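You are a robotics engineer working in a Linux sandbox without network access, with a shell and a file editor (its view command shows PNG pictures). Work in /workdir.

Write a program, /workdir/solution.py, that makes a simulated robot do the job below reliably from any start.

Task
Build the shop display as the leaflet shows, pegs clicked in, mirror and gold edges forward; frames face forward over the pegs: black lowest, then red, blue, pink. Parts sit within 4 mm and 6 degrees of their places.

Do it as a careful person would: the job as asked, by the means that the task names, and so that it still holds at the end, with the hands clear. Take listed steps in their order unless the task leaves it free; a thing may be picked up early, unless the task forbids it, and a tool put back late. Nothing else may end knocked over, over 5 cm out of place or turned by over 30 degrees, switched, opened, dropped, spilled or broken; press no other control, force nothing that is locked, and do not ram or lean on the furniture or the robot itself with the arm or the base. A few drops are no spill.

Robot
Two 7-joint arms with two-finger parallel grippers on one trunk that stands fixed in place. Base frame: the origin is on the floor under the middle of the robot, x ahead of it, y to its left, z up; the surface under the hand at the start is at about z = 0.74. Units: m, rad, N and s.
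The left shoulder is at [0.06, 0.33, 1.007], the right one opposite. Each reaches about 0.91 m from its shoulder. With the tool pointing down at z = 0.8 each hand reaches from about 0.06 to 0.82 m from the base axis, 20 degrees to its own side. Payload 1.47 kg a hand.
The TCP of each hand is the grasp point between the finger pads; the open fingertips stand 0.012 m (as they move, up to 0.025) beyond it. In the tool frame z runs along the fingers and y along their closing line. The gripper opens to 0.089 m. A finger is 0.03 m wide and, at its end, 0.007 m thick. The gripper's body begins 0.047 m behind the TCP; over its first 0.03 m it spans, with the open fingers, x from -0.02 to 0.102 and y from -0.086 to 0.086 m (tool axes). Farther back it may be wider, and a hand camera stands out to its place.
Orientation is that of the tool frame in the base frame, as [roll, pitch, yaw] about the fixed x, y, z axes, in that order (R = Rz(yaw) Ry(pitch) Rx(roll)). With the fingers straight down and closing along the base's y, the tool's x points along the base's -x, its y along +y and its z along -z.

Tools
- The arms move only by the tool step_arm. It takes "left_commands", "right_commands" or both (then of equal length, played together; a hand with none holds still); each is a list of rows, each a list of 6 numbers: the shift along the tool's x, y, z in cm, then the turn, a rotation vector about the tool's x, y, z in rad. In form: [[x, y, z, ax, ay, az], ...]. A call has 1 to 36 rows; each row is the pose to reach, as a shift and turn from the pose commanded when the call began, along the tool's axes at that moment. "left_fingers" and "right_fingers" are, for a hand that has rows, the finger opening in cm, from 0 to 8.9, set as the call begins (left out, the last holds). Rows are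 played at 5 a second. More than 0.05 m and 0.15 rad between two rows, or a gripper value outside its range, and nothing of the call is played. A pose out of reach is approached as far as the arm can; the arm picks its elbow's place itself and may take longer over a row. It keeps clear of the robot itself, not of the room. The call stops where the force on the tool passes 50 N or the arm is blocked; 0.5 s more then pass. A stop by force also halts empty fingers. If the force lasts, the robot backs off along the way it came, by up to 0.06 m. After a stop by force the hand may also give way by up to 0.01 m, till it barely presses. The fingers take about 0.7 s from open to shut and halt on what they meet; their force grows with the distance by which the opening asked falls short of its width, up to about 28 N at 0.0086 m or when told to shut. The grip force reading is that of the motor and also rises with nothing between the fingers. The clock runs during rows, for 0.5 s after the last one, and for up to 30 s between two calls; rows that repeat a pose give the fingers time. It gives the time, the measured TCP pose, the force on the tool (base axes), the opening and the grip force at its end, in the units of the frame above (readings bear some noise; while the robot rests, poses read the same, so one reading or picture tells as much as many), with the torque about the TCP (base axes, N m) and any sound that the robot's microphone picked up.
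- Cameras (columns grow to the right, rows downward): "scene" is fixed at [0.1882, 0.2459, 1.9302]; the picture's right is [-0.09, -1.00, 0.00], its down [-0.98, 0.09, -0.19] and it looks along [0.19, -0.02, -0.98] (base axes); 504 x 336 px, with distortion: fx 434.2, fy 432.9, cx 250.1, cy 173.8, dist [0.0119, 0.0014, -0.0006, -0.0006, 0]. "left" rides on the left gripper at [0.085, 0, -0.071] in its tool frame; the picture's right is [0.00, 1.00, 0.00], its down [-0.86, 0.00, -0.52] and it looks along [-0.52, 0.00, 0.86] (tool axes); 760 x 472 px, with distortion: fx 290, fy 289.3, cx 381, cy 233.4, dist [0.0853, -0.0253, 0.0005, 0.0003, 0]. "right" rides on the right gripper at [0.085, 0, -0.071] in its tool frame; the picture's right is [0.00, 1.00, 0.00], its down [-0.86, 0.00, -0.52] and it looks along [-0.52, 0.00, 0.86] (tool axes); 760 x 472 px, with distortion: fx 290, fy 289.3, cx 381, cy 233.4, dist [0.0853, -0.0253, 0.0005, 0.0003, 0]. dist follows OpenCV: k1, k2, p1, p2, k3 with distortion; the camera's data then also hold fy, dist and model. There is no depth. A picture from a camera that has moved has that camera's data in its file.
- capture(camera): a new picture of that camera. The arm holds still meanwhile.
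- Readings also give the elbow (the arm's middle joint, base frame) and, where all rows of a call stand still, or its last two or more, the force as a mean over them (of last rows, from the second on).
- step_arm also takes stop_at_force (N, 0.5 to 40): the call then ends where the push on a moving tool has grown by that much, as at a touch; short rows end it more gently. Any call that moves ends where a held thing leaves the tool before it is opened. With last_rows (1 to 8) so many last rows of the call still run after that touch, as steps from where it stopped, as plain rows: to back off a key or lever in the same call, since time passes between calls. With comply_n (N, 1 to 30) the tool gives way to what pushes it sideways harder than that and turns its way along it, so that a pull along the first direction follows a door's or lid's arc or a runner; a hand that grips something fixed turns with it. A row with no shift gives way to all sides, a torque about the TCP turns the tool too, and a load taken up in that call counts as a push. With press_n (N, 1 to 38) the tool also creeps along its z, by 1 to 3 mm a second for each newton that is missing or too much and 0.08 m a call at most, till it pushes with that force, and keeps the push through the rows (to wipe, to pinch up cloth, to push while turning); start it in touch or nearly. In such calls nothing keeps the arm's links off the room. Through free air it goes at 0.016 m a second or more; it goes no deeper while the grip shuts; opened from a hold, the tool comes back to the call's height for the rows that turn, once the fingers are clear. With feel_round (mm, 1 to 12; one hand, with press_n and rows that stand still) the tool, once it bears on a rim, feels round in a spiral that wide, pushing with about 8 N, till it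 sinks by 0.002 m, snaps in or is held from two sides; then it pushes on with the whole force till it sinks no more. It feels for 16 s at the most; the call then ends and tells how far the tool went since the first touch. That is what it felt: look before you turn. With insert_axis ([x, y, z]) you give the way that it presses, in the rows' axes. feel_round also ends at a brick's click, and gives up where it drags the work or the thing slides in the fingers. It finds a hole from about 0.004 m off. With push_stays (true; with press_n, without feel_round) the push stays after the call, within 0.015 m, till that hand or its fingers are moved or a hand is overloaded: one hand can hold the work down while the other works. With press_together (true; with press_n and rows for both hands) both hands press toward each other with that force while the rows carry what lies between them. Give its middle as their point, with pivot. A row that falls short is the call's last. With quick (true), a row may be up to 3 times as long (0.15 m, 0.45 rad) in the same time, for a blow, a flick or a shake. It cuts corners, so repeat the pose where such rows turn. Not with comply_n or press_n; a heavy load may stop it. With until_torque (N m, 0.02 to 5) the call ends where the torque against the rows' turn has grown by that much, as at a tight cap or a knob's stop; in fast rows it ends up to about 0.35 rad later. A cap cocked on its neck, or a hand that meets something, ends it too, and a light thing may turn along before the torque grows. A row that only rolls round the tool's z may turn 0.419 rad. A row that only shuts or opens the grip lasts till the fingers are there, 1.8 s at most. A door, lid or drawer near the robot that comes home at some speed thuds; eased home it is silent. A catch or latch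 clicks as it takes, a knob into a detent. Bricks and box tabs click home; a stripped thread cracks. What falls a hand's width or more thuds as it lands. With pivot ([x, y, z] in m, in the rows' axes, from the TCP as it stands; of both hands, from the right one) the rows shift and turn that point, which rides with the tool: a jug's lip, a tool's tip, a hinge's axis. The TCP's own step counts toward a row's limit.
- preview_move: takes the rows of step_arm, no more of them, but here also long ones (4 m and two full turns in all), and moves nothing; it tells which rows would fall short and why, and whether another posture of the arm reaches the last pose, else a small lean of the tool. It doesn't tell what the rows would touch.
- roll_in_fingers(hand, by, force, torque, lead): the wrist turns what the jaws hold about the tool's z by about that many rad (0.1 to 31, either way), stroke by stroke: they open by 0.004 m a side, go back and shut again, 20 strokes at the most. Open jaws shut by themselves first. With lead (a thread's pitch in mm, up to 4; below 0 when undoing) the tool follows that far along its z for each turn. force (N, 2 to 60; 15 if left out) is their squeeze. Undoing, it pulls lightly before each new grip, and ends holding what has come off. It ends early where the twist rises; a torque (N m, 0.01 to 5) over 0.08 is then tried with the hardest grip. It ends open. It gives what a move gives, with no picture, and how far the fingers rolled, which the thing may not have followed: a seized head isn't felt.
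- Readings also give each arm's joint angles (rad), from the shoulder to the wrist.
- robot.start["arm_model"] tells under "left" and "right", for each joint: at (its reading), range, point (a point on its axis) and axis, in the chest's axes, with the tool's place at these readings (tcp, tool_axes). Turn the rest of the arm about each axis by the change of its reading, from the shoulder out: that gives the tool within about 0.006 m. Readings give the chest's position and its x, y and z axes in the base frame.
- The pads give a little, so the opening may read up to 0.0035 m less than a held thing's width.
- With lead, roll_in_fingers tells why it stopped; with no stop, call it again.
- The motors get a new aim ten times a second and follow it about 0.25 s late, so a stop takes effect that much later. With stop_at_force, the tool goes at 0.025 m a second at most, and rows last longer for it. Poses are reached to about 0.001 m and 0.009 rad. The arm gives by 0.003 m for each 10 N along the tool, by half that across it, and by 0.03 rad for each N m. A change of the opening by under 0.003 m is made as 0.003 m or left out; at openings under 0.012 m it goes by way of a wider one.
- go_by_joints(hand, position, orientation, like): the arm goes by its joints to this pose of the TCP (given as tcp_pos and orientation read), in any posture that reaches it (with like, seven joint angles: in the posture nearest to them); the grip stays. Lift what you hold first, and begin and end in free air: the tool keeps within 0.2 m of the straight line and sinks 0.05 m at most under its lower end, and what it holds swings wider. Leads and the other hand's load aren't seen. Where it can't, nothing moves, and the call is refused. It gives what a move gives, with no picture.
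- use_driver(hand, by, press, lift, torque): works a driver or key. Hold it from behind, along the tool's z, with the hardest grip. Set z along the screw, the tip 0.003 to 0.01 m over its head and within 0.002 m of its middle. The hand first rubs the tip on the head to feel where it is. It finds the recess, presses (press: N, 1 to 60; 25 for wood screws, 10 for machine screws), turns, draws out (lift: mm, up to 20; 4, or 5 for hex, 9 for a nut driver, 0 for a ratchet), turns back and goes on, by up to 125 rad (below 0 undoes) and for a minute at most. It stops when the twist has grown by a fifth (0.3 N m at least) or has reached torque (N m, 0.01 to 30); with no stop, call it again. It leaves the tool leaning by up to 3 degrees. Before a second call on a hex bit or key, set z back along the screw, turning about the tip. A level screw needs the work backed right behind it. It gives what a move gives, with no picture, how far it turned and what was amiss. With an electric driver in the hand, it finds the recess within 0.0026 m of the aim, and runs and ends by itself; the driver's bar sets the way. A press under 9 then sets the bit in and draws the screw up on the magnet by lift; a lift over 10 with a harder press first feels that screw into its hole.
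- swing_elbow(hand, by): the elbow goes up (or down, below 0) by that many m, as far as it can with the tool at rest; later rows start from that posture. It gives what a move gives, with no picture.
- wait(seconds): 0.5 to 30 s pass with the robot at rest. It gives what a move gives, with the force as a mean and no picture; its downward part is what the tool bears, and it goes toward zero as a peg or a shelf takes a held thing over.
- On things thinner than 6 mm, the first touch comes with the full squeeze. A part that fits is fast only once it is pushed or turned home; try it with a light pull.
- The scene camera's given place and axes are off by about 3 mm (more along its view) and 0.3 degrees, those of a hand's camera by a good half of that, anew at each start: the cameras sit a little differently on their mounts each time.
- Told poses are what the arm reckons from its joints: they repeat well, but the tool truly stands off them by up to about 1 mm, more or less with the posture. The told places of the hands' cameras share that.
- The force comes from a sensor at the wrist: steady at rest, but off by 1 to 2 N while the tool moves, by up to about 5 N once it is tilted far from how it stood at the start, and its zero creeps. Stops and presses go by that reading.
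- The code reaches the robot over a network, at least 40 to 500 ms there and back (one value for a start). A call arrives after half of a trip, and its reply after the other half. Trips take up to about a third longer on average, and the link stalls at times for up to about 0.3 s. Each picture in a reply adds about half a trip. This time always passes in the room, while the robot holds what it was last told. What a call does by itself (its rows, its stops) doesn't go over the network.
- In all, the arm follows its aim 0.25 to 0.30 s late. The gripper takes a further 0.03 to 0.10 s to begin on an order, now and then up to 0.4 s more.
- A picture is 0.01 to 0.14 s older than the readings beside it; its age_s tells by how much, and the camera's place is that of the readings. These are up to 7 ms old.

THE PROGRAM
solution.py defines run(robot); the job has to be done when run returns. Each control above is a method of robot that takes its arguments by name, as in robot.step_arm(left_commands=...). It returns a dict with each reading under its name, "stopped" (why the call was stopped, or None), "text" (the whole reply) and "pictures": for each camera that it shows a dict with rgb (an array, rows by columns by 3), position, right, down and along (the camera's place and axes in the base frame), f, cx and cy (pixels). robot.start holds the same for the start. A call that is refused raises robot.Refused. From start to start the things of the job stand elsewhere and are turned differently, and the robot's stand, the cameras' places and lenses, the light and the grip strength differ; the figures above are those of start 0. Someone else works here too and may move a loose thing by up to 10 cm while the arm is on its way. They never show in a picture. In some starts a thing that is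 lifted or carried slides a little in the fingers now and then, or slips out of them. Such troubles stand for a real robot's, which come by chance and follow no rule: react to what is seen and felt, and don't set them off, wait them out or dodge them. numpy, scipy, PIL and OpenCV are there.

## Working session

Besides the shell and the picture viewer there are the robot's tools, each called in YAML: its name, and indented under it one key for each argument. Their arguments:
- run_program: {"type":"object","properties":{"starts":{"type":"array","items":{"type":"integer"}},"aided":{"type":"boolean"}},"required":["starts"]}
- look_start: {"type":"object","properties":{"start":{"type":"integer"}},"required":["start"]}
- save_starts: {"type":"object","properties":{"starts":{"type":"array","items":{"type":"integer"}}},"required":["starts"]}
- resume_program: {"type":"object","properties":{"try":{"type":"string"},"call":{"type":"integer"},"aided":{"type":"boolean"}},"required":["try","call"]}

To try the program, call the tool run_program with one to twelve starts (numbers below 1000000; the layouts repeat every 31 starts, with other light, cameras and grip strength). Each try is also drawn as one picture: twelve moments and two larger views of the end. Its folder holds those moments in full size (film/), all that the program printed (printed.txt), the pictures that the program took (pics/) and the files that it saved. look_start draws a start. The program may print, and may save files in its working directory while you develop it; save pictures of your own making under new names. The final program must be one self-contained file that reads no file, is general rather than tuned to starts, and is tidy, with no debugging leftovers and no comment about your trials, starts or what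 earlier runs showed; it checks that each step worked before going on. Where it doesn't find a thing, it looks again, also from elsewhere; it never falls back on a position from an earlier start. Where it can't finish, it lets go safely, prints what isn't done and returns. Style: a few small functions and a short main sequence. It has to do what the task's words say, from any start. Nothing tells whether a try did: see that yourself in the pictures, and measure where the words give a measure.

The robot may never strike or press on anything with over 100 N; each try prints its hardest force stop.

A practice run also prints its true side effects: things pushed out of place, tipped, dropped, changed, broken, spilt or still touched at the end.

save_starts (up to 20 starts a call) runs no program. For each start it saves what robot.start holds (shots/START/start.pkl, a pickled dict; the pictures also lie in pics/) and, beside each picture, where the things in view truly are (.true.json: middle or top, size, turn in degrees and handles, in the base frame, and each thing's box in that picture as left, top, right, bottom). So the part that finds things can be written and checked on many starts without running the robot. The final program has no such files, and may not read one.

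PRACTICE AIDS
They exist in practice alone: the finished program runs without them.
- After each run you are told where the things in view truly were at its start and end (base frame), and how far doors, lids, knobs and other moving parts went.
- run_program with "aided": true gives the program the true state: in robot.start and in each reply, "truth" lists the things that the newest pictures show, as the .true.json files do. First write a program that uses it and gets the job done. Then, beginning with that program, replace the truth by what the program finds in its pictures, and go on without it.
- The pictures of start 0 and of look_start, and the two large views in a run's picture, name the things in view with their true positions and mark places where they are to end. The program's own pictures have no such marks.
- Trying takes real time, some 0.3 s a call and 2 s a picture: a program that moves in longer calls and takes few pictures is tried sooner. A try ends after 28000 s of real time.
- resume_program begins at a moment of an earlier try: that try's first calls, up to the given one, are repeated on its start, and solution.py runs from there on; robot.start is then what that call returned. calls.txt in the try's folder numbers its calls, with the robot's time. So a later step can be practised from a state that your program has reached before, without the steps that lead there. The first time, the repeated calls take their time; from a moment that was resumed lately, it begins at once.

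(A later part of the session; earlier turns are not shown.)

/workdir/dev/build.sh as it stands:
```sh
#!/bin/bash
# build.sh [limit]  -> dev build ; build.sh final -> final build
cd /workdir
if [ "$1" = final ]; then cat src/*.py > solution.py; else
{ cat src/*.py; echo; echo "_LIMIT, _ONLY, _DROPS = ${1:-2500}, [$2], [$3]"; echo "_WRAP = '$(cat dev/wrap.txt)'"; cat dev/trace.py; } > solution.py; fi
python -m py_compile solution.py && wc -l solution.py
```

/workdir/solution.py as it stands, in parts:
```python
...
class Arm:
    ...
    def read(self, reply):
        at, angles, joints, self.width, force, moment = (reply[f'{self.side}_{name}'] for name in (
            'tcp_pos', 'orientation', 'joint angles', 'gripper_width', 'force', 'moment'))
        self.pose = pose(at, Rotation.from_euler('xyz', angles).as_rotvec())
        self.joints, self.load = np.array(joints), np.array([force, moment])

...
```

run_program:
  starts: [309,340,371,312,343,321,352,315,319]
  aided: true

```text
start 309: the program ran to its end; ended at 701 s after 307 calls; force stops 0; side effects: none; picture: runs/043_start309/film.png
truly, at the start (base frame, m): display plinth middle [0.5, 0.253, 0.75], turned -92.0 degrees; stepped side panel middle [0.509, 0.457, 0.819], turned -3.0 degrees; stepped side panel middle [0.506, 0.41, 0.819], turned -3.0 degrees; display shelf middle [0.349, 0.652, 0.754], turned -99.0 degrees; display frame middle [0.547, -0.077, 0.763], turned 93.0 degrees; display shelf middle [0.426, 0.64, 0.754], turned -99.0 degrees; display frame middle [0.381, -0.162, 0.763], turned -99.0 degrees; display shelf middle [0.504, 0.628, 0.754], turned -99.0 degrees; display frame middle [0.614, -0.146, 0.763], turned -103.0 degrees; display shelf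 middle [0.581, 0.616, 0.754], turned -99.0 degrees; display frame middle [0.464, -0.082, 0.763], turned -120.0 degrees; mirror panel middle [0.545, 0.096, 0.8], turned 0.0 degrees; header sign middle [0.325, 0.156, 0.76], turned -82.0 degrees; name plate middle [0.545, 0.024, 0.763], turned 0.0 degrees; nose peg middle [0.38, -0.032, 0.746], turned -161.0 degrees; nose peg middle [0.416, 0.123, 0.746], turned -115.0 degrees
truly, at the end (base frame, m): display plinth middle [0.5, 0.254, 0.75], turned -92.0 degrees; stepped side panel middle [0.512, 0.331, 0.823], turned -2.0 degrees; stepped side panel middle [0.507, 0.175, 0.823], turned -2.0 degrees; display shelf middle [0.423, 0.256, 0.784], turned -92.0 degrees; display frame middle [0.547, -0.077, 0.763], turned 93.0 degrees; display shelf middle [0.473, 0.254, 0.812], turned -92.0 degrees; display frame middle [0.381, -0.162, 0.763], turned -99.0 degrees; display shelf middle [0.523, 0.253, 0.84], turned -92.0 degrees; display frame middle [0.614, -0.146, 0.763], turned -103.0 degrees; display shelf middle [0.572, 0.251, 0.868], turned -92.0 degrees; display frame middle [0.464, -0.082, 0.763], turned -120.0 degrees; mirror panel middle [0.546, 0.096, 0.8], turned 0.0 degrees; header sign middle [0.325, 0.156, 0.76], turned -82.0 degrees; nose peg middle [0.412, 0.256, 0.793], turned 62.0 degrees; nose peg middle [0.416, 0.123, 0.746], turned -115.0 degrees; nose peg middle [0.335, 0.279, 0.746], turned 23.0 degrees
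the peg is not where it was
GAP PEG (112 -5 6) gap 42
peg from 263
there is no room round the peg
the hands can not get at the peg
the hands can not get at the peg
there is no room round the peg
PEG IN
12
time limit
clock 700 calls 307 cpu 91

start 340: the program ran to its end; ended at 434 s after 215 calls; force stops 0; side effects: none; picture: runs/043_start340/film.png
truly, at the start (base frame, m): display plinth middle [0.5, 0.253, 0.75], turned -92.0 degrees; stepped side panel middle [0.509, 0.457, 0.819], turned -3.0 degrees; stepped side panel middle [0.506, 0.409, 0.819], turned -3.0 degrees; display shelf middle [0.35, 0.652, 0.754], turned -99.0 degrees; display frame middle [0.547, -0.077, 0.763], turned 93.0 degrees; display shelf middle [0.427, 0.64, 0.754], turned -99.0 degrees; display frame middle [0.381, -0.162, 0.763], turned -99.0 degrees; display shelf middle [0.504, 0.628, 0.754], turned -99.0 degrees; display frame middle [0.614, -0.147, 0.763], turned -103.0 degrees; display shelf middle [0.581, 0.616, 0.754], turned -99.0 degrees; display frame middle [0.464, -0.082, 0.763], turned -120.0 degrees; mirror panel middle [0.545, 0.096, 0.8], turned 0.0 degrees; header sign middle [0.325, 0.156, 0.76], turned -82.0 degrees; name plate middle [0.545, 0.024, 0.763], turned 0.0 degrees; nose peg middle [0.38, -0.032, 0.746], turned -161.0 degrees; nose peg middle [0.416, 0.123, 0.746], turned -115.0 degrees
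truly, at the end (base frame, m): display plinth middle [0.5, 0.253, 0.75], turned -92.0 degrees; stepped side panel middle [0.511, 0.331, 0.823], turned -2.0 degrees; stepped side panel middle [0.506, 0.175, 0.823], turned -2.0 degrees; display shelf middle [0.422, 0.256, 0.784], turned -92.0 degrees; display frame middle [0.547, -0.077, 0.763], turned 93.0 degrees; display shelf middle [0.472, 0.254, 0.812], turned -92.0 degrees; display frame middle [0.381, -0.162, 0.763], turned -99.0 degrees; display shelf middle [0.522, 0.253, 0.84], turned -92.0 degrees; display frame middle [0.614, -0.147, 0.763], turned -103.0 degrees; display shelf middle [0.573, 0.251, 0.868], turned -92.0 degrees; display frame middle [0.464, -0.082, 0.763], turned -120.0 degrees; mirror panel middle [0.545, 0.096, 0.8], turned 0.0 degrees; header sign middle [0.325, 0.156, 0.76], turned -82.0 degrees; name plate middle [0.545, 0.024, 0.763], turned 0.0 degrees; nose peg middle [0.416, 0.123, 0.746], turned -115.0 degrees; nose peg middle [0.592, -0.026, 0.746], turned 10.0 degrees
GAP PEG (117 -49 6) gap 42
peg from 257
PEG IN
1
time limit
clock 434 calls 214 cpu 35

start 371: the program ran to its end; ended at 721 s after 268 calls; force stops 0; side effects: none; picture: runs/043_start371/film.png
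truly, at the start (base frame, m): display plinth middle [0.5, 0.253, 0.75], turned -92.0 degrees; stepped side panel middle [0.509, 0.457, 0.819], turned -3.0 degrees; stepped side panel middle [0.506, 0.409, 0.819], turned -3.0 degrees; display shelf middle [0.35, 0.652, 0.754], turned -99.0 degrees; display frame middle [0.547, -0.077, 0.763], turned 93.0 degrees; display shelf middle [0.427, 0.64, 0.754], turned -99.0 degrees; display frame middle [0.381, -0.162, 0.763], turned -99.0 degrees; display shelf middle [0.504, 0.628, 0.754], turned -99.0 degrees; display frame middle [0.614, -0.147, 0.763], turned -103.0 degrees; display shelf middle [0.581, 0.616, 0.754], turned -99.0 degrees; display frame middle [0.464, -0.082, 0.763], turned -120.0 degrees; mirror panel middle [0.545, 0.096, 0.8], turned 0.0 degrees; header sign middle [0.325, 0.156, 0.76], turned -82.0 degrees; name plate middle [0.545, 0.024, 0.763], turned 0.0 degrees; nose peg middle [0.38, -0.032, 0.746], turned -161.0 degrees; nose peg middle [0.416, 0.123, 0.746], turned -115.0 degrees
truly, at the end (base frame, m): display plinth middle [0.5, 0.253, 0.75], turned -92.0 degrees; stepped side panel middle [0.511, 0.331, 0.823], turned -2.0 degrees; stepped side panel middle [0.507, 0.175, 0.823], turned -2.0 degrees; display shelf middle [0.423, 0.256, 0.784], turned -92.0 degrees; display frame middle [0.547, -0.077, 0.763], turned 93.0 degrees; display shelf middle [0.473, 0.254, 0.812], turned -92.0 degrees; display frame middle [0.381, -0.162, 0.763], turned -99.0 degrees; display shelf middle [0.522, 0.253, 0.84], turned -92.0 degrees; display frame middle [0.614, -0.147, 0.763], turned -103.0 degrees; display shelf middle [0.573, 0.251, 0.868], turned -92.0 degrees; display frame middle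 [0.464, -0.082, 0.763], turned -120.0 degrees; mirror panel middle [0.544, 0.096, 0.8], turned 0.0 degrees; header sign middle [0.325, 0.156, 0.76], turned -82.0 degrees; name plate middle [0.545, 0.024, 0.763], turned 0.0 degrees; nose peg middle [0.38, -0.032, 0.746], turned -161.0 degrees; nose peg middle [0.416, 0.123, 0.746], turned -115.0 degrees
GAP PEG (111 23 6) gap 42
peg from 275
the hands can not get at the peg
the hands can not get at the peg
the hands can not get at the peg
time limit
clock 721 calls 268 cpu 157

start 312: the program ran to its end; ended at 721 s after 284 calls; force stops 0; side effects: wj peg0 is still touched; wj mirror is still touched; picture: runs/043_start312/film.png
truly, at the start (base frame, m): display plinth middle [0.463, 0.25, 0.75], turned -90.0 degrees; stepped side panel middle [0.448, 0.437, 0.819], turned 2.0 degrees; stepped side panel middle [0.449, 0.389, 0.819], turned 2.0 degrees; display shelf middle [0.406, 0.585, 0.754], turned -96.0 degrees; display frame middle [0.477, -0.208, 0.763], turned -108.0 degrees; display shelf middle [0.483, 0.577, 0.754], turned -96.0 degrees; display frame middle [0.3, -0.118, 0.763], turned -85.0 degrees; display shelf middle [0.561, 0.569, 0.754], turned -96.0 degrees; display frame middle [0.596, -0.13, 0.763], turned -66.0 degrees; display shelf middle [0.638, 0.561, 0.754], turned -96.0 degrees; display frame middle [0.379, -0.148, 0.763], turned -114.0 degrees; mirror panel middle [0.495, 0.096, 0.8], turned 0.0 degrees; header sign middle [0.739, 0.13, 0.76], turned 71.0 degrees; name plate middle [0.495, 0.024, 0.763], turned 0.0 degrees; nose peg middle [0.246, 0.258, 0.746], turned -136.0 degrees; nose peg middle [0.509, -0.017, 0.746], turned 66.0 degrees
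truly, at the end (base frame, m): display plinth middle [0.463, 0.25, 0.75], turned -90.0 degrees; stepped side panel middle [0.472, 0.172, 0.823], turned 0.0 degrees; stepped side panel middle [0.472, 0.328, 0.823], turned 0.0 degrees; display shelf middle [0.385, 0.25, 0.784], turned -90.0 degrees; display frame middle [0.477, -0.208, 0.763], turned -108.0 degrees; display shelf middle [0.436, 0.25, 0.812], turned -90.0 degrees; display frame middle [0.3, -0.118, 0.763], turned -85.0 degrees; display shelf middle [0.485, 0.25, 0.84], turned -90.0 degrees; display frame middle [0.596, -0.13, 0.763], turned -66.0 degrees; display shelf middle [0.536, 0.249, 0.868], turned -90.0 degrees; display frame middle [0.379, -0.148, 0.763], turned -114.0 degrees; mirror panel middle [0.451, -0.36, 1.154], turned -29.0 degrees; header sign middle [0.739, 0.13, 0.76], turned 71.0 degrees; name plate middle [0.495, 0.024, 0.763], turned 0.0 degrees; nose peg middle [0.444, 0.135, 0.787], turned -5.0 degrees; nose peg middle [0.509, -0.017, 0.746], turned 66.0 degrees
the peg is not where it was
GAP PEG (113 -33 6) gap 42
peg from 313
the hands can not get at the peg
the hands can not get at the peg
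the peg is not where it was
time limit
clock 721 calls 284 cpu 98

start 343: the program ran to its end; ended at 727 s after 252 calls; force stops 0; side effects: none; picture: runs/043_start343/film.png
truly, at the start (base frame, m): display plinth middle [0.463, 0.25, 0.75], turned -90.0 degrees; stepped side panel middle [0.448, 0.437, 0.819], turned 2.0 degrees; stepped side panel middle [0.449, 0.389, 0.819], turned 2.0 degrees; display shelf middle [0.406, 0.585, 0.754], turned -96.0 degrees; display frame middle [0.477, -0.208, 0.763], turned -108.0 degrees; display shelf middle [0.483, 0.577, 0.754], turned -96.0 degrees; display frame middle [0.3, -0.118, 0.763], turned -85.0 degrees; display shelf middle [0.561, 0.569, 0.754], turned -96.0 degrees; display frame middle [0.596, -0.13, 0.763], turned -66.0 degrees; display shelf middle [0.638, 0.561, 0.754], turned -96.0 degrees; display frame middle [0.379, -0.148, 0.763], turned -114.0 degrees; mirror panel middle [0.495, 0.096, 0.8], turned 0.0 degrees; header sign middle [0.739, 0.13, 0.76], turned 71.0 degrees; name plate middle [0.495, 0.024, 0.763], turned 0.0 degrees; nose peg middle [0.246, 0.258, 0.746], turned -136.0 degrees; nose peg middle [0.509, -0.017, 0.746], turned 66.0 degrees
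truly, at the end (base frame, m): display plinth middle [0.463, 0.25, 0.75], turned -90.0 degrees; stepped side panel middle [0.472, 0.172, 0.823], turned 0.0 degrees; stepped side panel middle [0.472, 0.328, 0.823], turned 0.0 degrees; display shelf middle [0.385, 0.25, 0.784], turned -90.0 degrees; display frame middle [0.477, -0.208, 0.763], turned -108.0 degrees; display shelf middle [0.435, 0.25, 0.812], turned -90.0 degrees; display frame middle [0.3, -0.118, 0.763], turned -85.0 degrees; display shelf middle [0.485, 0.25, 0.84], turned -90.0 degrees; display frame middle [0.596, -0.13, 0.763], turned -66.0 degrees; display shelf middle [0.535, 0.25, 0.868], turned -90.0 degrees; display frame middle [0.379, -0.148, 0.763], turned -114.0 degrees; mirror panel middle [0.495, 0.094, 0.8], turned 1.0 degrees; header sign middle [0.739, 0.13, 0.76], turned 71.0 degrees; name plate middle [0.495, 0.022, 0.763], turned 0.0 degrees; nose peg middle [0.512, 0.145, 0.746], turned 96.0 degrees; nose peg middle [0.509, -0.017, 0.746], turned 66.0 degrees
GAP PEG (114 21 6) gap 42
peg from 333
the peg is not where it was
the hands can not get at the peg
the hands can not get at the peg
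time limit
clock 726 calls 252 cpu 125

start 321: the program ran to its end; ended at 434 s after 226 calls; force stops 0; side effects: none; picture: runs/043_start321/film.png
truly, at the start (base frame, m): display plinth middle [0.563, 0.15, 0.75], turned -90.0 degrees; stepped side panel middle [0.577, 0.334, 0.819], turned -5.0 degrees; stepped side panel middle [0.573, 0.286, 0.819], turned -5.0 degrees; display shelf middle [0.39, 0.518, 0.754], turned -99.0 degrees; display frame middle [0.619, -0.313, 0.763], turned 91.0 degrees; display shelf middle [0.467, 0.506, 0.754], turned -99.0 degrees; display frame middle [0.42, -0.192, 0.763], turned -94.0 degrees; display shelf middle [0.544, 0.494, 0.754], turned -99.0 degrees; display frame middle [0.761, -0.111, 0.763], turned -93.0 degrees; display shelf middle [0.621, 0.482, 0.754], turned -99.0 degrees; display frame middle [0.535, -0.258, 0.763], turned -117.0 degrees; mirror panel middle [0.595, -0.004, 0.8], turned 0.0 degrees; header sign middle [0.795, 0.153, 0.76], turned -115.0 degrees; name plate middle [0.595, -0.076, 0.763], turned 0.0 degrees; nose peg middle [0.485, -0.126, 0.746], turned 82.0 degrees; nose peg middle [0.602, -0.174, 0.746], turned 35.0 degrees
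truly, at the end (base frame, m): display plinth middle [0.563, 0.15, 0.75], turned -90.0 degrees; stepped side panel middle [0.572, 0.228, 0.823], turned 0.0 degrees; stepped side panel middle [0.572, 0.072, 0.823], turned 0.0 degrees; display shelf middle [0.486, 0.15, 0.785], turned -90.0 degrees; display frame middle [0.619, -0.313, 0.763], turned 91.0 degrees; display shelf middle [0.536, 0.15, 0.813], turned -90.0 degrees; display frame middle [0.42, -0.192, 0.763], turned -94.0 degrees; display shelf middle [0.586, 0.15, 0.841], turned -90.0 degrees; display frame middle [0.761, -0.111, 0.763], turned -93.0 degrees; display shelf middle [0.636, 0.15, 0.869], turned -90.0 degrees; display frame middle [0.535, -0.258, 0.763], turned -117.0 degrees; mirror panel middle [0.595, -0.004, 0.8], turned 0.0 degrees; header sign middle [0.795, 0.153, 0.76], turned -115.0 degrees; name plate middle [0.595, -0.076, 0.763], turned 0.0 degrees; nose peg middle [0.485, -0.126, 0.746], turned 82.0 degrees; nose peg middle [0.602, -0.174, 0.746], turned 35.0 degrees
GAP PEG (120 -47 6) gap 42
peg from 263
PEG IN
1
time limit
clock 434 calls 226 cpu 30

start 352: the program ran to its end; ended at 725 s after 282 calls; force stops 0; side effects: none; picture: runs/043_start352/film.png
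truly, at the start (base frame, m): display plinth middle [0.563, 0.15, 0.75], turned -90.0 degrees; stepped side panel middle [0.577, 0.334, 0.819], turned -5.0 degrees; stepped side panel middle [0.573, 0.286, 0.819], turned -5.0 degrees; display shelf middle [0.39, 0.518, 0.754], turned -99.0 degrees; display frame middle [0.619, -0.313, 0.763], turned 91.0 degrees; display shelf middle [0.467, 0.506, 0.754], turned -99.0 degrees; display frame middle [0.42, -0.192, 0.763], turned -94.0 degrees; display shelf middle [0.544, 0.494, 0.754], turned -99.0 degrees; display frame middle [0.761, -0.111, 0.763], turned -93.0 degrees; display shelf middle [0.621, 0.482, 0.754], turned -99.0 degrees; display frame middle [0.535, -0.258, 0.763], turned -117.0 degrees; mirror panel middle [0.595, -0.004, 0.8], turned 0.0 degrees; header sign middle [0.795, 0.153, 0.76], turned -115.0 degrees; name plate middle [0.595, -0.076, 0.763], turned 0.0 degrees; nose peg middle [0.485, -0.126, 0.746], turned 82.0 degrees; nose peg middle [0.602, -0.174, 0.746], turned 35.0 degrees
truly, at the end (base frame, m): display plinth middle [0.563, 0.15, 0.75], turned -90.0 degrees; stepped side panel middle [0.572, 0.228, 0.823], turned 0.0 degrees; stepped side panel middle [0.572, 0.072, 0.823], turned 0.0 degrees; display shelf middle [0.486, 0.15, 0.784], turned -90.0 degrees; display frame middle [0.619, -0.313, 0.763], turned 91.0 degrees; display shelf middle [0.536, 0.15, 0.812], turned -90.0 degrees; display frame middle [0.42, -0.192, 0.763], turned -94.0 degrees; display shelf middle [0.586, 0.15, 0.84], turned -90.0 degrees; display frame middle [0.761, -0.111, 0.763], turned -93.0 degrees; display shelf middle [0.636, 0.15, 0.868], turned -90.0 degrees; display frame middle [0.535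, -0.258, 0.763], turned -117.0 degrees; mirror panel middle [0.594, -0.004, 0.8], turned 0.0 degrees; header sign middle [0.795, 0.153, 0.76], turned -115.0 degrees; name plate middle [0.595, -0.076, 0.763], turned 0.0 degrees; nose peg middle [0.643, 0.042, 0.747], turned -127.0 degrees; nose peg middle [0.537, 0.027, 0.746], turned 69.0 degrees
truly, parts that move: right temple turns from 0 (shut) to 90 (open) degrees: 0 at the start, 0 to 0 on the way, 0 at the end
GAP PEG (114 35 6) gap 42
peg from 253
the hands can not get at the peg
the hands can not get at the peg
the hands can not get at the peg
the hands can not get at the peg
time limit
clock 725 calls 282 cpu 186

start 315: the program ran to its end; ended at 514 s after 214 calls; force stops 0; side effects: none; picture: runs/043_start315/film.png
truly, at the start (base frame, m): display plinth middle [0.582, 0.201, 0.75], turned -90.0 degrees; stepped side panel middle [0.584, 0.386, 0.819], turned 3.0 degrees; stepped side panel middle [0.587, 0.338, 0.819], turned 3.0 degrees; display shelf middle [0.511, 0.616, 0.754], turned -105.0 degrees; display frame middle [0.548, -0.174, 0.763], turned 82.0 degrees; display shelf middle [0.586, 0.595, 0.754], turned -105.0 degrees; display frame middle [0.376, -0.157, 0.763], turned -107.0 degrees; display shelf middle [0.661, 0.574, 0.754], turned -105.0 degrees; display frame middle [0.68, -0.189, 0.763], turned -108.0 degrees; display shelf middle [0.736, 0.554, 0.754], turned -105.0 degrees; display frame middle [0.506, -0.152, 0.763], turned -93.0 degrees; mirror panel middle [0.579, 0.023, 0.8], turned -1.0 degrees; header sign middle [0.744, 0.006, 0.76], turned -103.0 degrees; name plate middle [0.578, -0.049, 0.763], turned -1.0 degrees; nose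 peg middle [0.616, -0.092, 0.746], turned -155.0 degrees; nose peg middle [0.683, 0.066, 0.746], turned 80.0 degrees
truly, at the end (base frame, m): display plinth middle [0.582, 0.201, 0.75], turned -90.0 degrees; stepped side panel middle [0.591, 0.123, 0.823], turned 0.0 degrees; stepped side panel middle [0.591, 0.279, 0.823], turned 0.0 degrees; display shelf middle [0.504, 0.201, 0.785], turned -90.0 degrees; display frame middle [0.548, -0.174, 0.763], turned 82.0 degrees; display shelf middle [0.554, 0.201, 0.813], turned -90.0 degrees; display frame middle [0.376, -0.157, 0.763], turned -107.0 degrees; display shelf middle [0.604, 0.201, 0.841], turned -90.0 degrees; display frame middle [0.68, -0.189, 0.763], turned -108.0 degrees; display shelf middle [0.654, 0.201, 0.869], turned -90.0 degrees; display frame middle [0.506, -0.152, 0.763], turned -93.0 degrees; mirror panel middle [0.58, 0.024, 0.8], turned -1.0 degrees; header sign middle [0.744, 0.006, 0.76], turned -103.0 degrees; name plate middle [0.578, -0.049, 0.763], turned -1.0 degrees; nose peg middle [0.616, -0.092, 0.746], turned -155.0 degrees; nose peg middle [0.493, 0.201, 0.793], turned 95.0 degrees
GAP PEG (118 -13 6) gap 64
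peg from 308
PEG IN
1
time limit
clock 514 calls 214 cpu 31

start 319: the program ran to its end; ended at 418 s after 213 calls; force stops 0; side effects: none; picture: runs/043_start319/film.png
truly, at the start (base frame, m): display plinth middle [0.502, 0.213, 0.75], turned -90.0 degrees; stepped side panel middle [0.587, 0.424, 0.819], turned 0.0 degrees; stepped side panel middle [0.587, 0.376, 0.819], turned 0.0 degrees; display shelf middle [0.366, 0.57, 0.754], turned -85.0 degrees; display frame middle [0.54, -0.188, 0.763], turned -73.0 degrees; display shelf middle [0.444, 0.577, 0.754], turned -85.0 degrees; display frame middle [0.362, -0.163, 0.763], turned -126.0 degrees; display shelf middle [0.522, 0.583, 0.754], turned -85.0 degrees; display frame middle [0.65, -0.191, 0.763], turned -117.0 degrees; display shelf middle [0.599, 0.59, 0.754], turned -85.0 degrees; display frame middle [0.438, -0.17, 0.763], turned -85.0 degrees; mirror panel middle [0.527, 0.036, 0.8], turned -2.0 degrees; header sign middle [0.75, -0.084, 0.76], turned 55.0 degrees; name plate middle [0.524, -0.036, 0.763], turned -2.0 degrees; nose peg middle [0.308, 0.095, 0.746], turned -95.0 degrees; nose peg middle [0.338, 0.15, 0.746], turned -23.0 degrees
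truly, at the end (base frame, m): display plinth middle [0.502, 0.213, 0.75], turned -90.0 degrees; stepped side panel middle [0.511, 0.135, 0.823], turned 0.0 degrees; stepped side panel middle [0.511, 0.291, 0.823], turned 0.0 degrees; display shelf middle [0.424, 0.213, 0.784], turned -90.0 degrees; display frame middle [0.54, -0.188, 0.763], turned -73.0 degrees; display shelf middle [0.474, 0.213, 0.812], turned -90.0 degrees; display frame middle [0.362, -0.163, 0.763], turned -126.0 degrees; display shelf middle [0.525, 0.213, 0.84], turned -90.0 degrees; display frame middle [0.65, -0.191, 0.763], turned -117.0 degrees; display shelf middle [0.575, 0.213, 0.868], turned -90.0 degrees; display frame middle [0.438, -0.17, 0.763], turned -85.0 degrees; mirror panel middle [0.526, 0.036, 0.8], turned -2.0 degrees; header sign middle [0.75, -0.084, 0.76], turned 55.0 degrees; name plate middle [0.524, -0.036, 0.763], turned -2.0 degrees; nose peg middle [0.413, 0.213, 0.793], turned -176.0 degrees; nose peg middle [0.338, 0.15, 0.746], turned -23.0 degrees
GAP PEG (121 44 6) gap 60
peg from 251
PEG IN
1
time limit
clock 418 calls 213 cpu 30
```

```bash
cd /workdir; for s in 309 371 343 352 312; do echo == $s; awk '/bring seat peg/{f=1} f' runs/043_start$s/log.txt | grep -E "dislodge|slide |hold_up|put_in_the_clear|TROUBLE|close_on|stop_at_force=10" | sed 's/  */ /g' | cut -c1-150 | head -16; done
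```

```text
== 309
 263 #139 dislodge peg@(490 143 746)
 263 #139 hold_up mirror@(545 97 800) left
 272 #143 close_on mirror@(547 97 800) left grasp at(0 0 88) z(0.00 0.00 -1.00) x(1.00 0.00 0.00) w4
 279 #146 put_in_the_clear peg@(490 143 746) right
 285 #148 TROUBLE there is no room round the peg
 302 #156 dislodge peg@(491 144 746)
 302 #156 TROUBLE the hands can not get at the peg
 346 #168 dislodge peg@(490 141 746)
 346 #168 hold_up mirror@(547 97 800) left
 364 #173 close_on mirror@(547 97 800) left grasp at(0 0 88) z(0.00 0.00 -1.00) x(1.00 0.00 0.00) w4
 371 #176 slide peg@(490 141 746) right (466 135 766) yaw -3.9 tilt 147.8
 387 #180 step r n=29 stop_at_force=10 -> (580.2 131.9 765.7) F(-0.2 -0.2 -0.6) w0.0 
 393 #181 step r n=29 stop_at_force=10 -> (695.1 128.9 765.3) F(-0.1 0.2 -0.4) w0.0 
 431 #198 dislodge peg@(621 183 750)
 431 #198 TROUBLE the hands can not get at the peg
 456 #206 dislodge peg@(566 119 747)
== 371
 275 #147 dislodge peg@(519 142 746)
 275 #147 TROUBLE the hands can not get at the peg
 321 #157 dislodge peg@(521 144 747)
 321 #157 TROUBLE the hands can not get at the peg
 367 #166 dislodge peg@(520 141 746)
 367 #166 hold_up mirror@(545 97 800) right
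 400 #171 close_on mirror@(547 95 800) right grasp at(0 0 88) z(0.00 0.00 -1.00) x(1.00 0.00 0.00) w4
 408 #174 slide peg@(520 141 746) left (487 132 772) yaw 37.8 tilt 132.8
 419 #178 step l n=29 stop_at_force=10 -> (511.7 130.6 773.0) F(1.7 0.9 1.2) M(-0.17 0.27 0.05) w0.0 stopped in row 8 (left hand): the force on the to
 463 #195 dislodge peg@(528 142 746)
 463 #195 hold_up mirror@(547 96 800) left
 498 #202 close_on mirror@(547 96 800) left grasp at(0 0 88) z(0.00 0.00 -1.00) x(1.00 0.00 0.00) w4
 505 #205 slide peg@(528 142 746) right (499 134 774) yaw -9.8 tilt 139.9
 520 #209 step r n=24 stop_at_force=10 -> (594.6 130.3 773.7) F(0.1 0.0 0.1) w0.0 
 526 #210 step r n=24 stop_at_force=10 -> (688.8 127.6 774.6) F(0.0 -0.1 0.0) w0.0 
 565 #227 dislodge peg@(621 218 748)
== 343
 333 #148 dislodge peg@(484 136 746)
 333 #148 hold_up mirror@(495 96 800) left
 344 #152 close_on mirror@(497 96 800) left grasp at(0 0 88) z(0.00 0.00 -1.00) x(1.00 0.00 0.00) w4
 353 #155 put_in_the_clear peg@(484 136 746) right
 360 #158 TROUBLE the peg is not where it was
 383 #167 dislodge peg@(483 133 746)
 383 #167 hold_up mirror@(494 96 800) left
 400 #172 close_on mirror@(495 96 800) left grasp at(0 0 88) z(0.00 0.00 -1.00) x(1.00 0.00 0.00) w4
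 408 #175 slide peg@(483 133 746) right (460 123 768) yaw 11.1 tilt 138.8
 424 #179 step r n=22 stop_at_force=10 -> (546.8 121.6 769.9) F(-2.3 -1.5 2.6) w0.0 
 426 #180 step r n=21 stop_at_force=10 -> (558.2 122.3 771.9) F(-1.4 -0.7 -1.4) M(0.19 -0.08 -0.14) w0.0 stopped in row 5 (right hand): the force on t
 508 #203 dislodge peg@(502 144 746)
 508 #203 TROUBLE the hands can not get at the peg
 555 #212 dislodge peg@(502 145 746)
 555 #212 TROUBLE the hands can not get at the peg
 600 #220 dislodge peg@(502 144 746)
== 352
 253 #143 dislodge peg@(598 37 746)
 253 #143 TROUBLE the hands can not get at the peg
 286 #149 TROUBLE the left hand found no way
 295 #153 dislodge peg@(610 194 771)
 295 #153 TROUBLE the hands can not get at the peg
 345 #165 dislodge peg@(598 37 746)
 345 #165 hold_up mirror@(596 -3 800) left
 366 #169 close_on mirror@(596 -4 800) left grasp at(0 0 88) z(0.00 0.00 -1.00) x(1.00 0.00 0.00) w4
 373 #172 slide peg@(598 37 746) right (571 28 772) yaw 64.7 tilt 132.2
 388 #176 step r n=24 stop_at_force=10 -> (666.6 21.3 772.8) F(-0.9 0.0 -0.1) w0.0 
 394 #177 step r n=24 stop_at_force=10 -> (760.6 14.3 772.3) F(-0.8 0.2 0.3) w0.0 
 482 #216 dislodge peg@(642 43 746)
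 482 #216 TROUBLE the hands can not get at the peg
 531 #224 dislodge peg@(644 42 751)
 531 #224 hold_up mirror@(596 -4 804) right
 549 #229 close_on mirror@(596 -4 804) right grasp at(0 0 88) z(0.00 0.00 -1.00) x(1.00 0.00 0.00) w4
== 312
 313 #148 dislodge peg@(431 137 746)
 313 #148 TROUBLE the hands can not get at the peg
 352 #160 dislodge peg@(430 136 746)
 352 #160 TROUBLE the hands can not get at the peg
 407 #173 dislodge peg@(431 137 747)
 407 #173 hold_up mirror@(496 97 800) right
 425 #177 close_on mirror@(495 96 800) right grasp at(0 0 88) z(0.00 0.00 -1.00) x(1.00 0.00 0.00) w4
 434 #180 slide peg@(431 137 747) left (414 127 773) yaw -5.7 tilt 132.7
 445 #184 step l n=29 stop_at_force=10 -> (436.9 124.3 777.4) F(-0.6 -0.5 1.2) M(0.20 0.01 0.10) w0.0 stopped in row 8 (left hand): the force on the t
 496 #201 dislodge peg@(439 135 747)
 496 #201 hold_up mirror@(495 96 799) left
 514 #207 close_on mirror@(496 96 799) left grasp at(0 0 88) z(0.00 0.00 -1.00) x(1.00 0.00 0.00) w4
 522 #210 put_in_the_clear peg@(439 135 747) right
 529 #213 TROUBLE the peg is not where it was
 547 #221 dislodge peg@(440 138 747)
 547 #221 hold_up mirror@(498 96 800) right
```

```bash
cd /workdir && dev/build.sh final && rm -rf src_044 && cp -r src src_044 && python - <<'E'
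import ast,re
s=open('solution.py').read(); t=ast.parse(s)
names=[n.name for n in ast.walk(t) if isinstance(n,(ast.FunctionDef,ast.ClassDef))]
print('unused',[n for n in names if len(re.findall(r'\b'+n+r'\b',s))<2 and not n.startswith('__') and n!='run'])
print('max line',max(map(len,s.split('\n'))),'open(' in s, [l for l in s.split('\n') if 'print(' in l])
E
```

```text
2311 solution.py
unused []
max line 146 False ['        print(trouble)', "    print('not done: ' + ', '.join(missing) if missing else 'the display is built')"]
```

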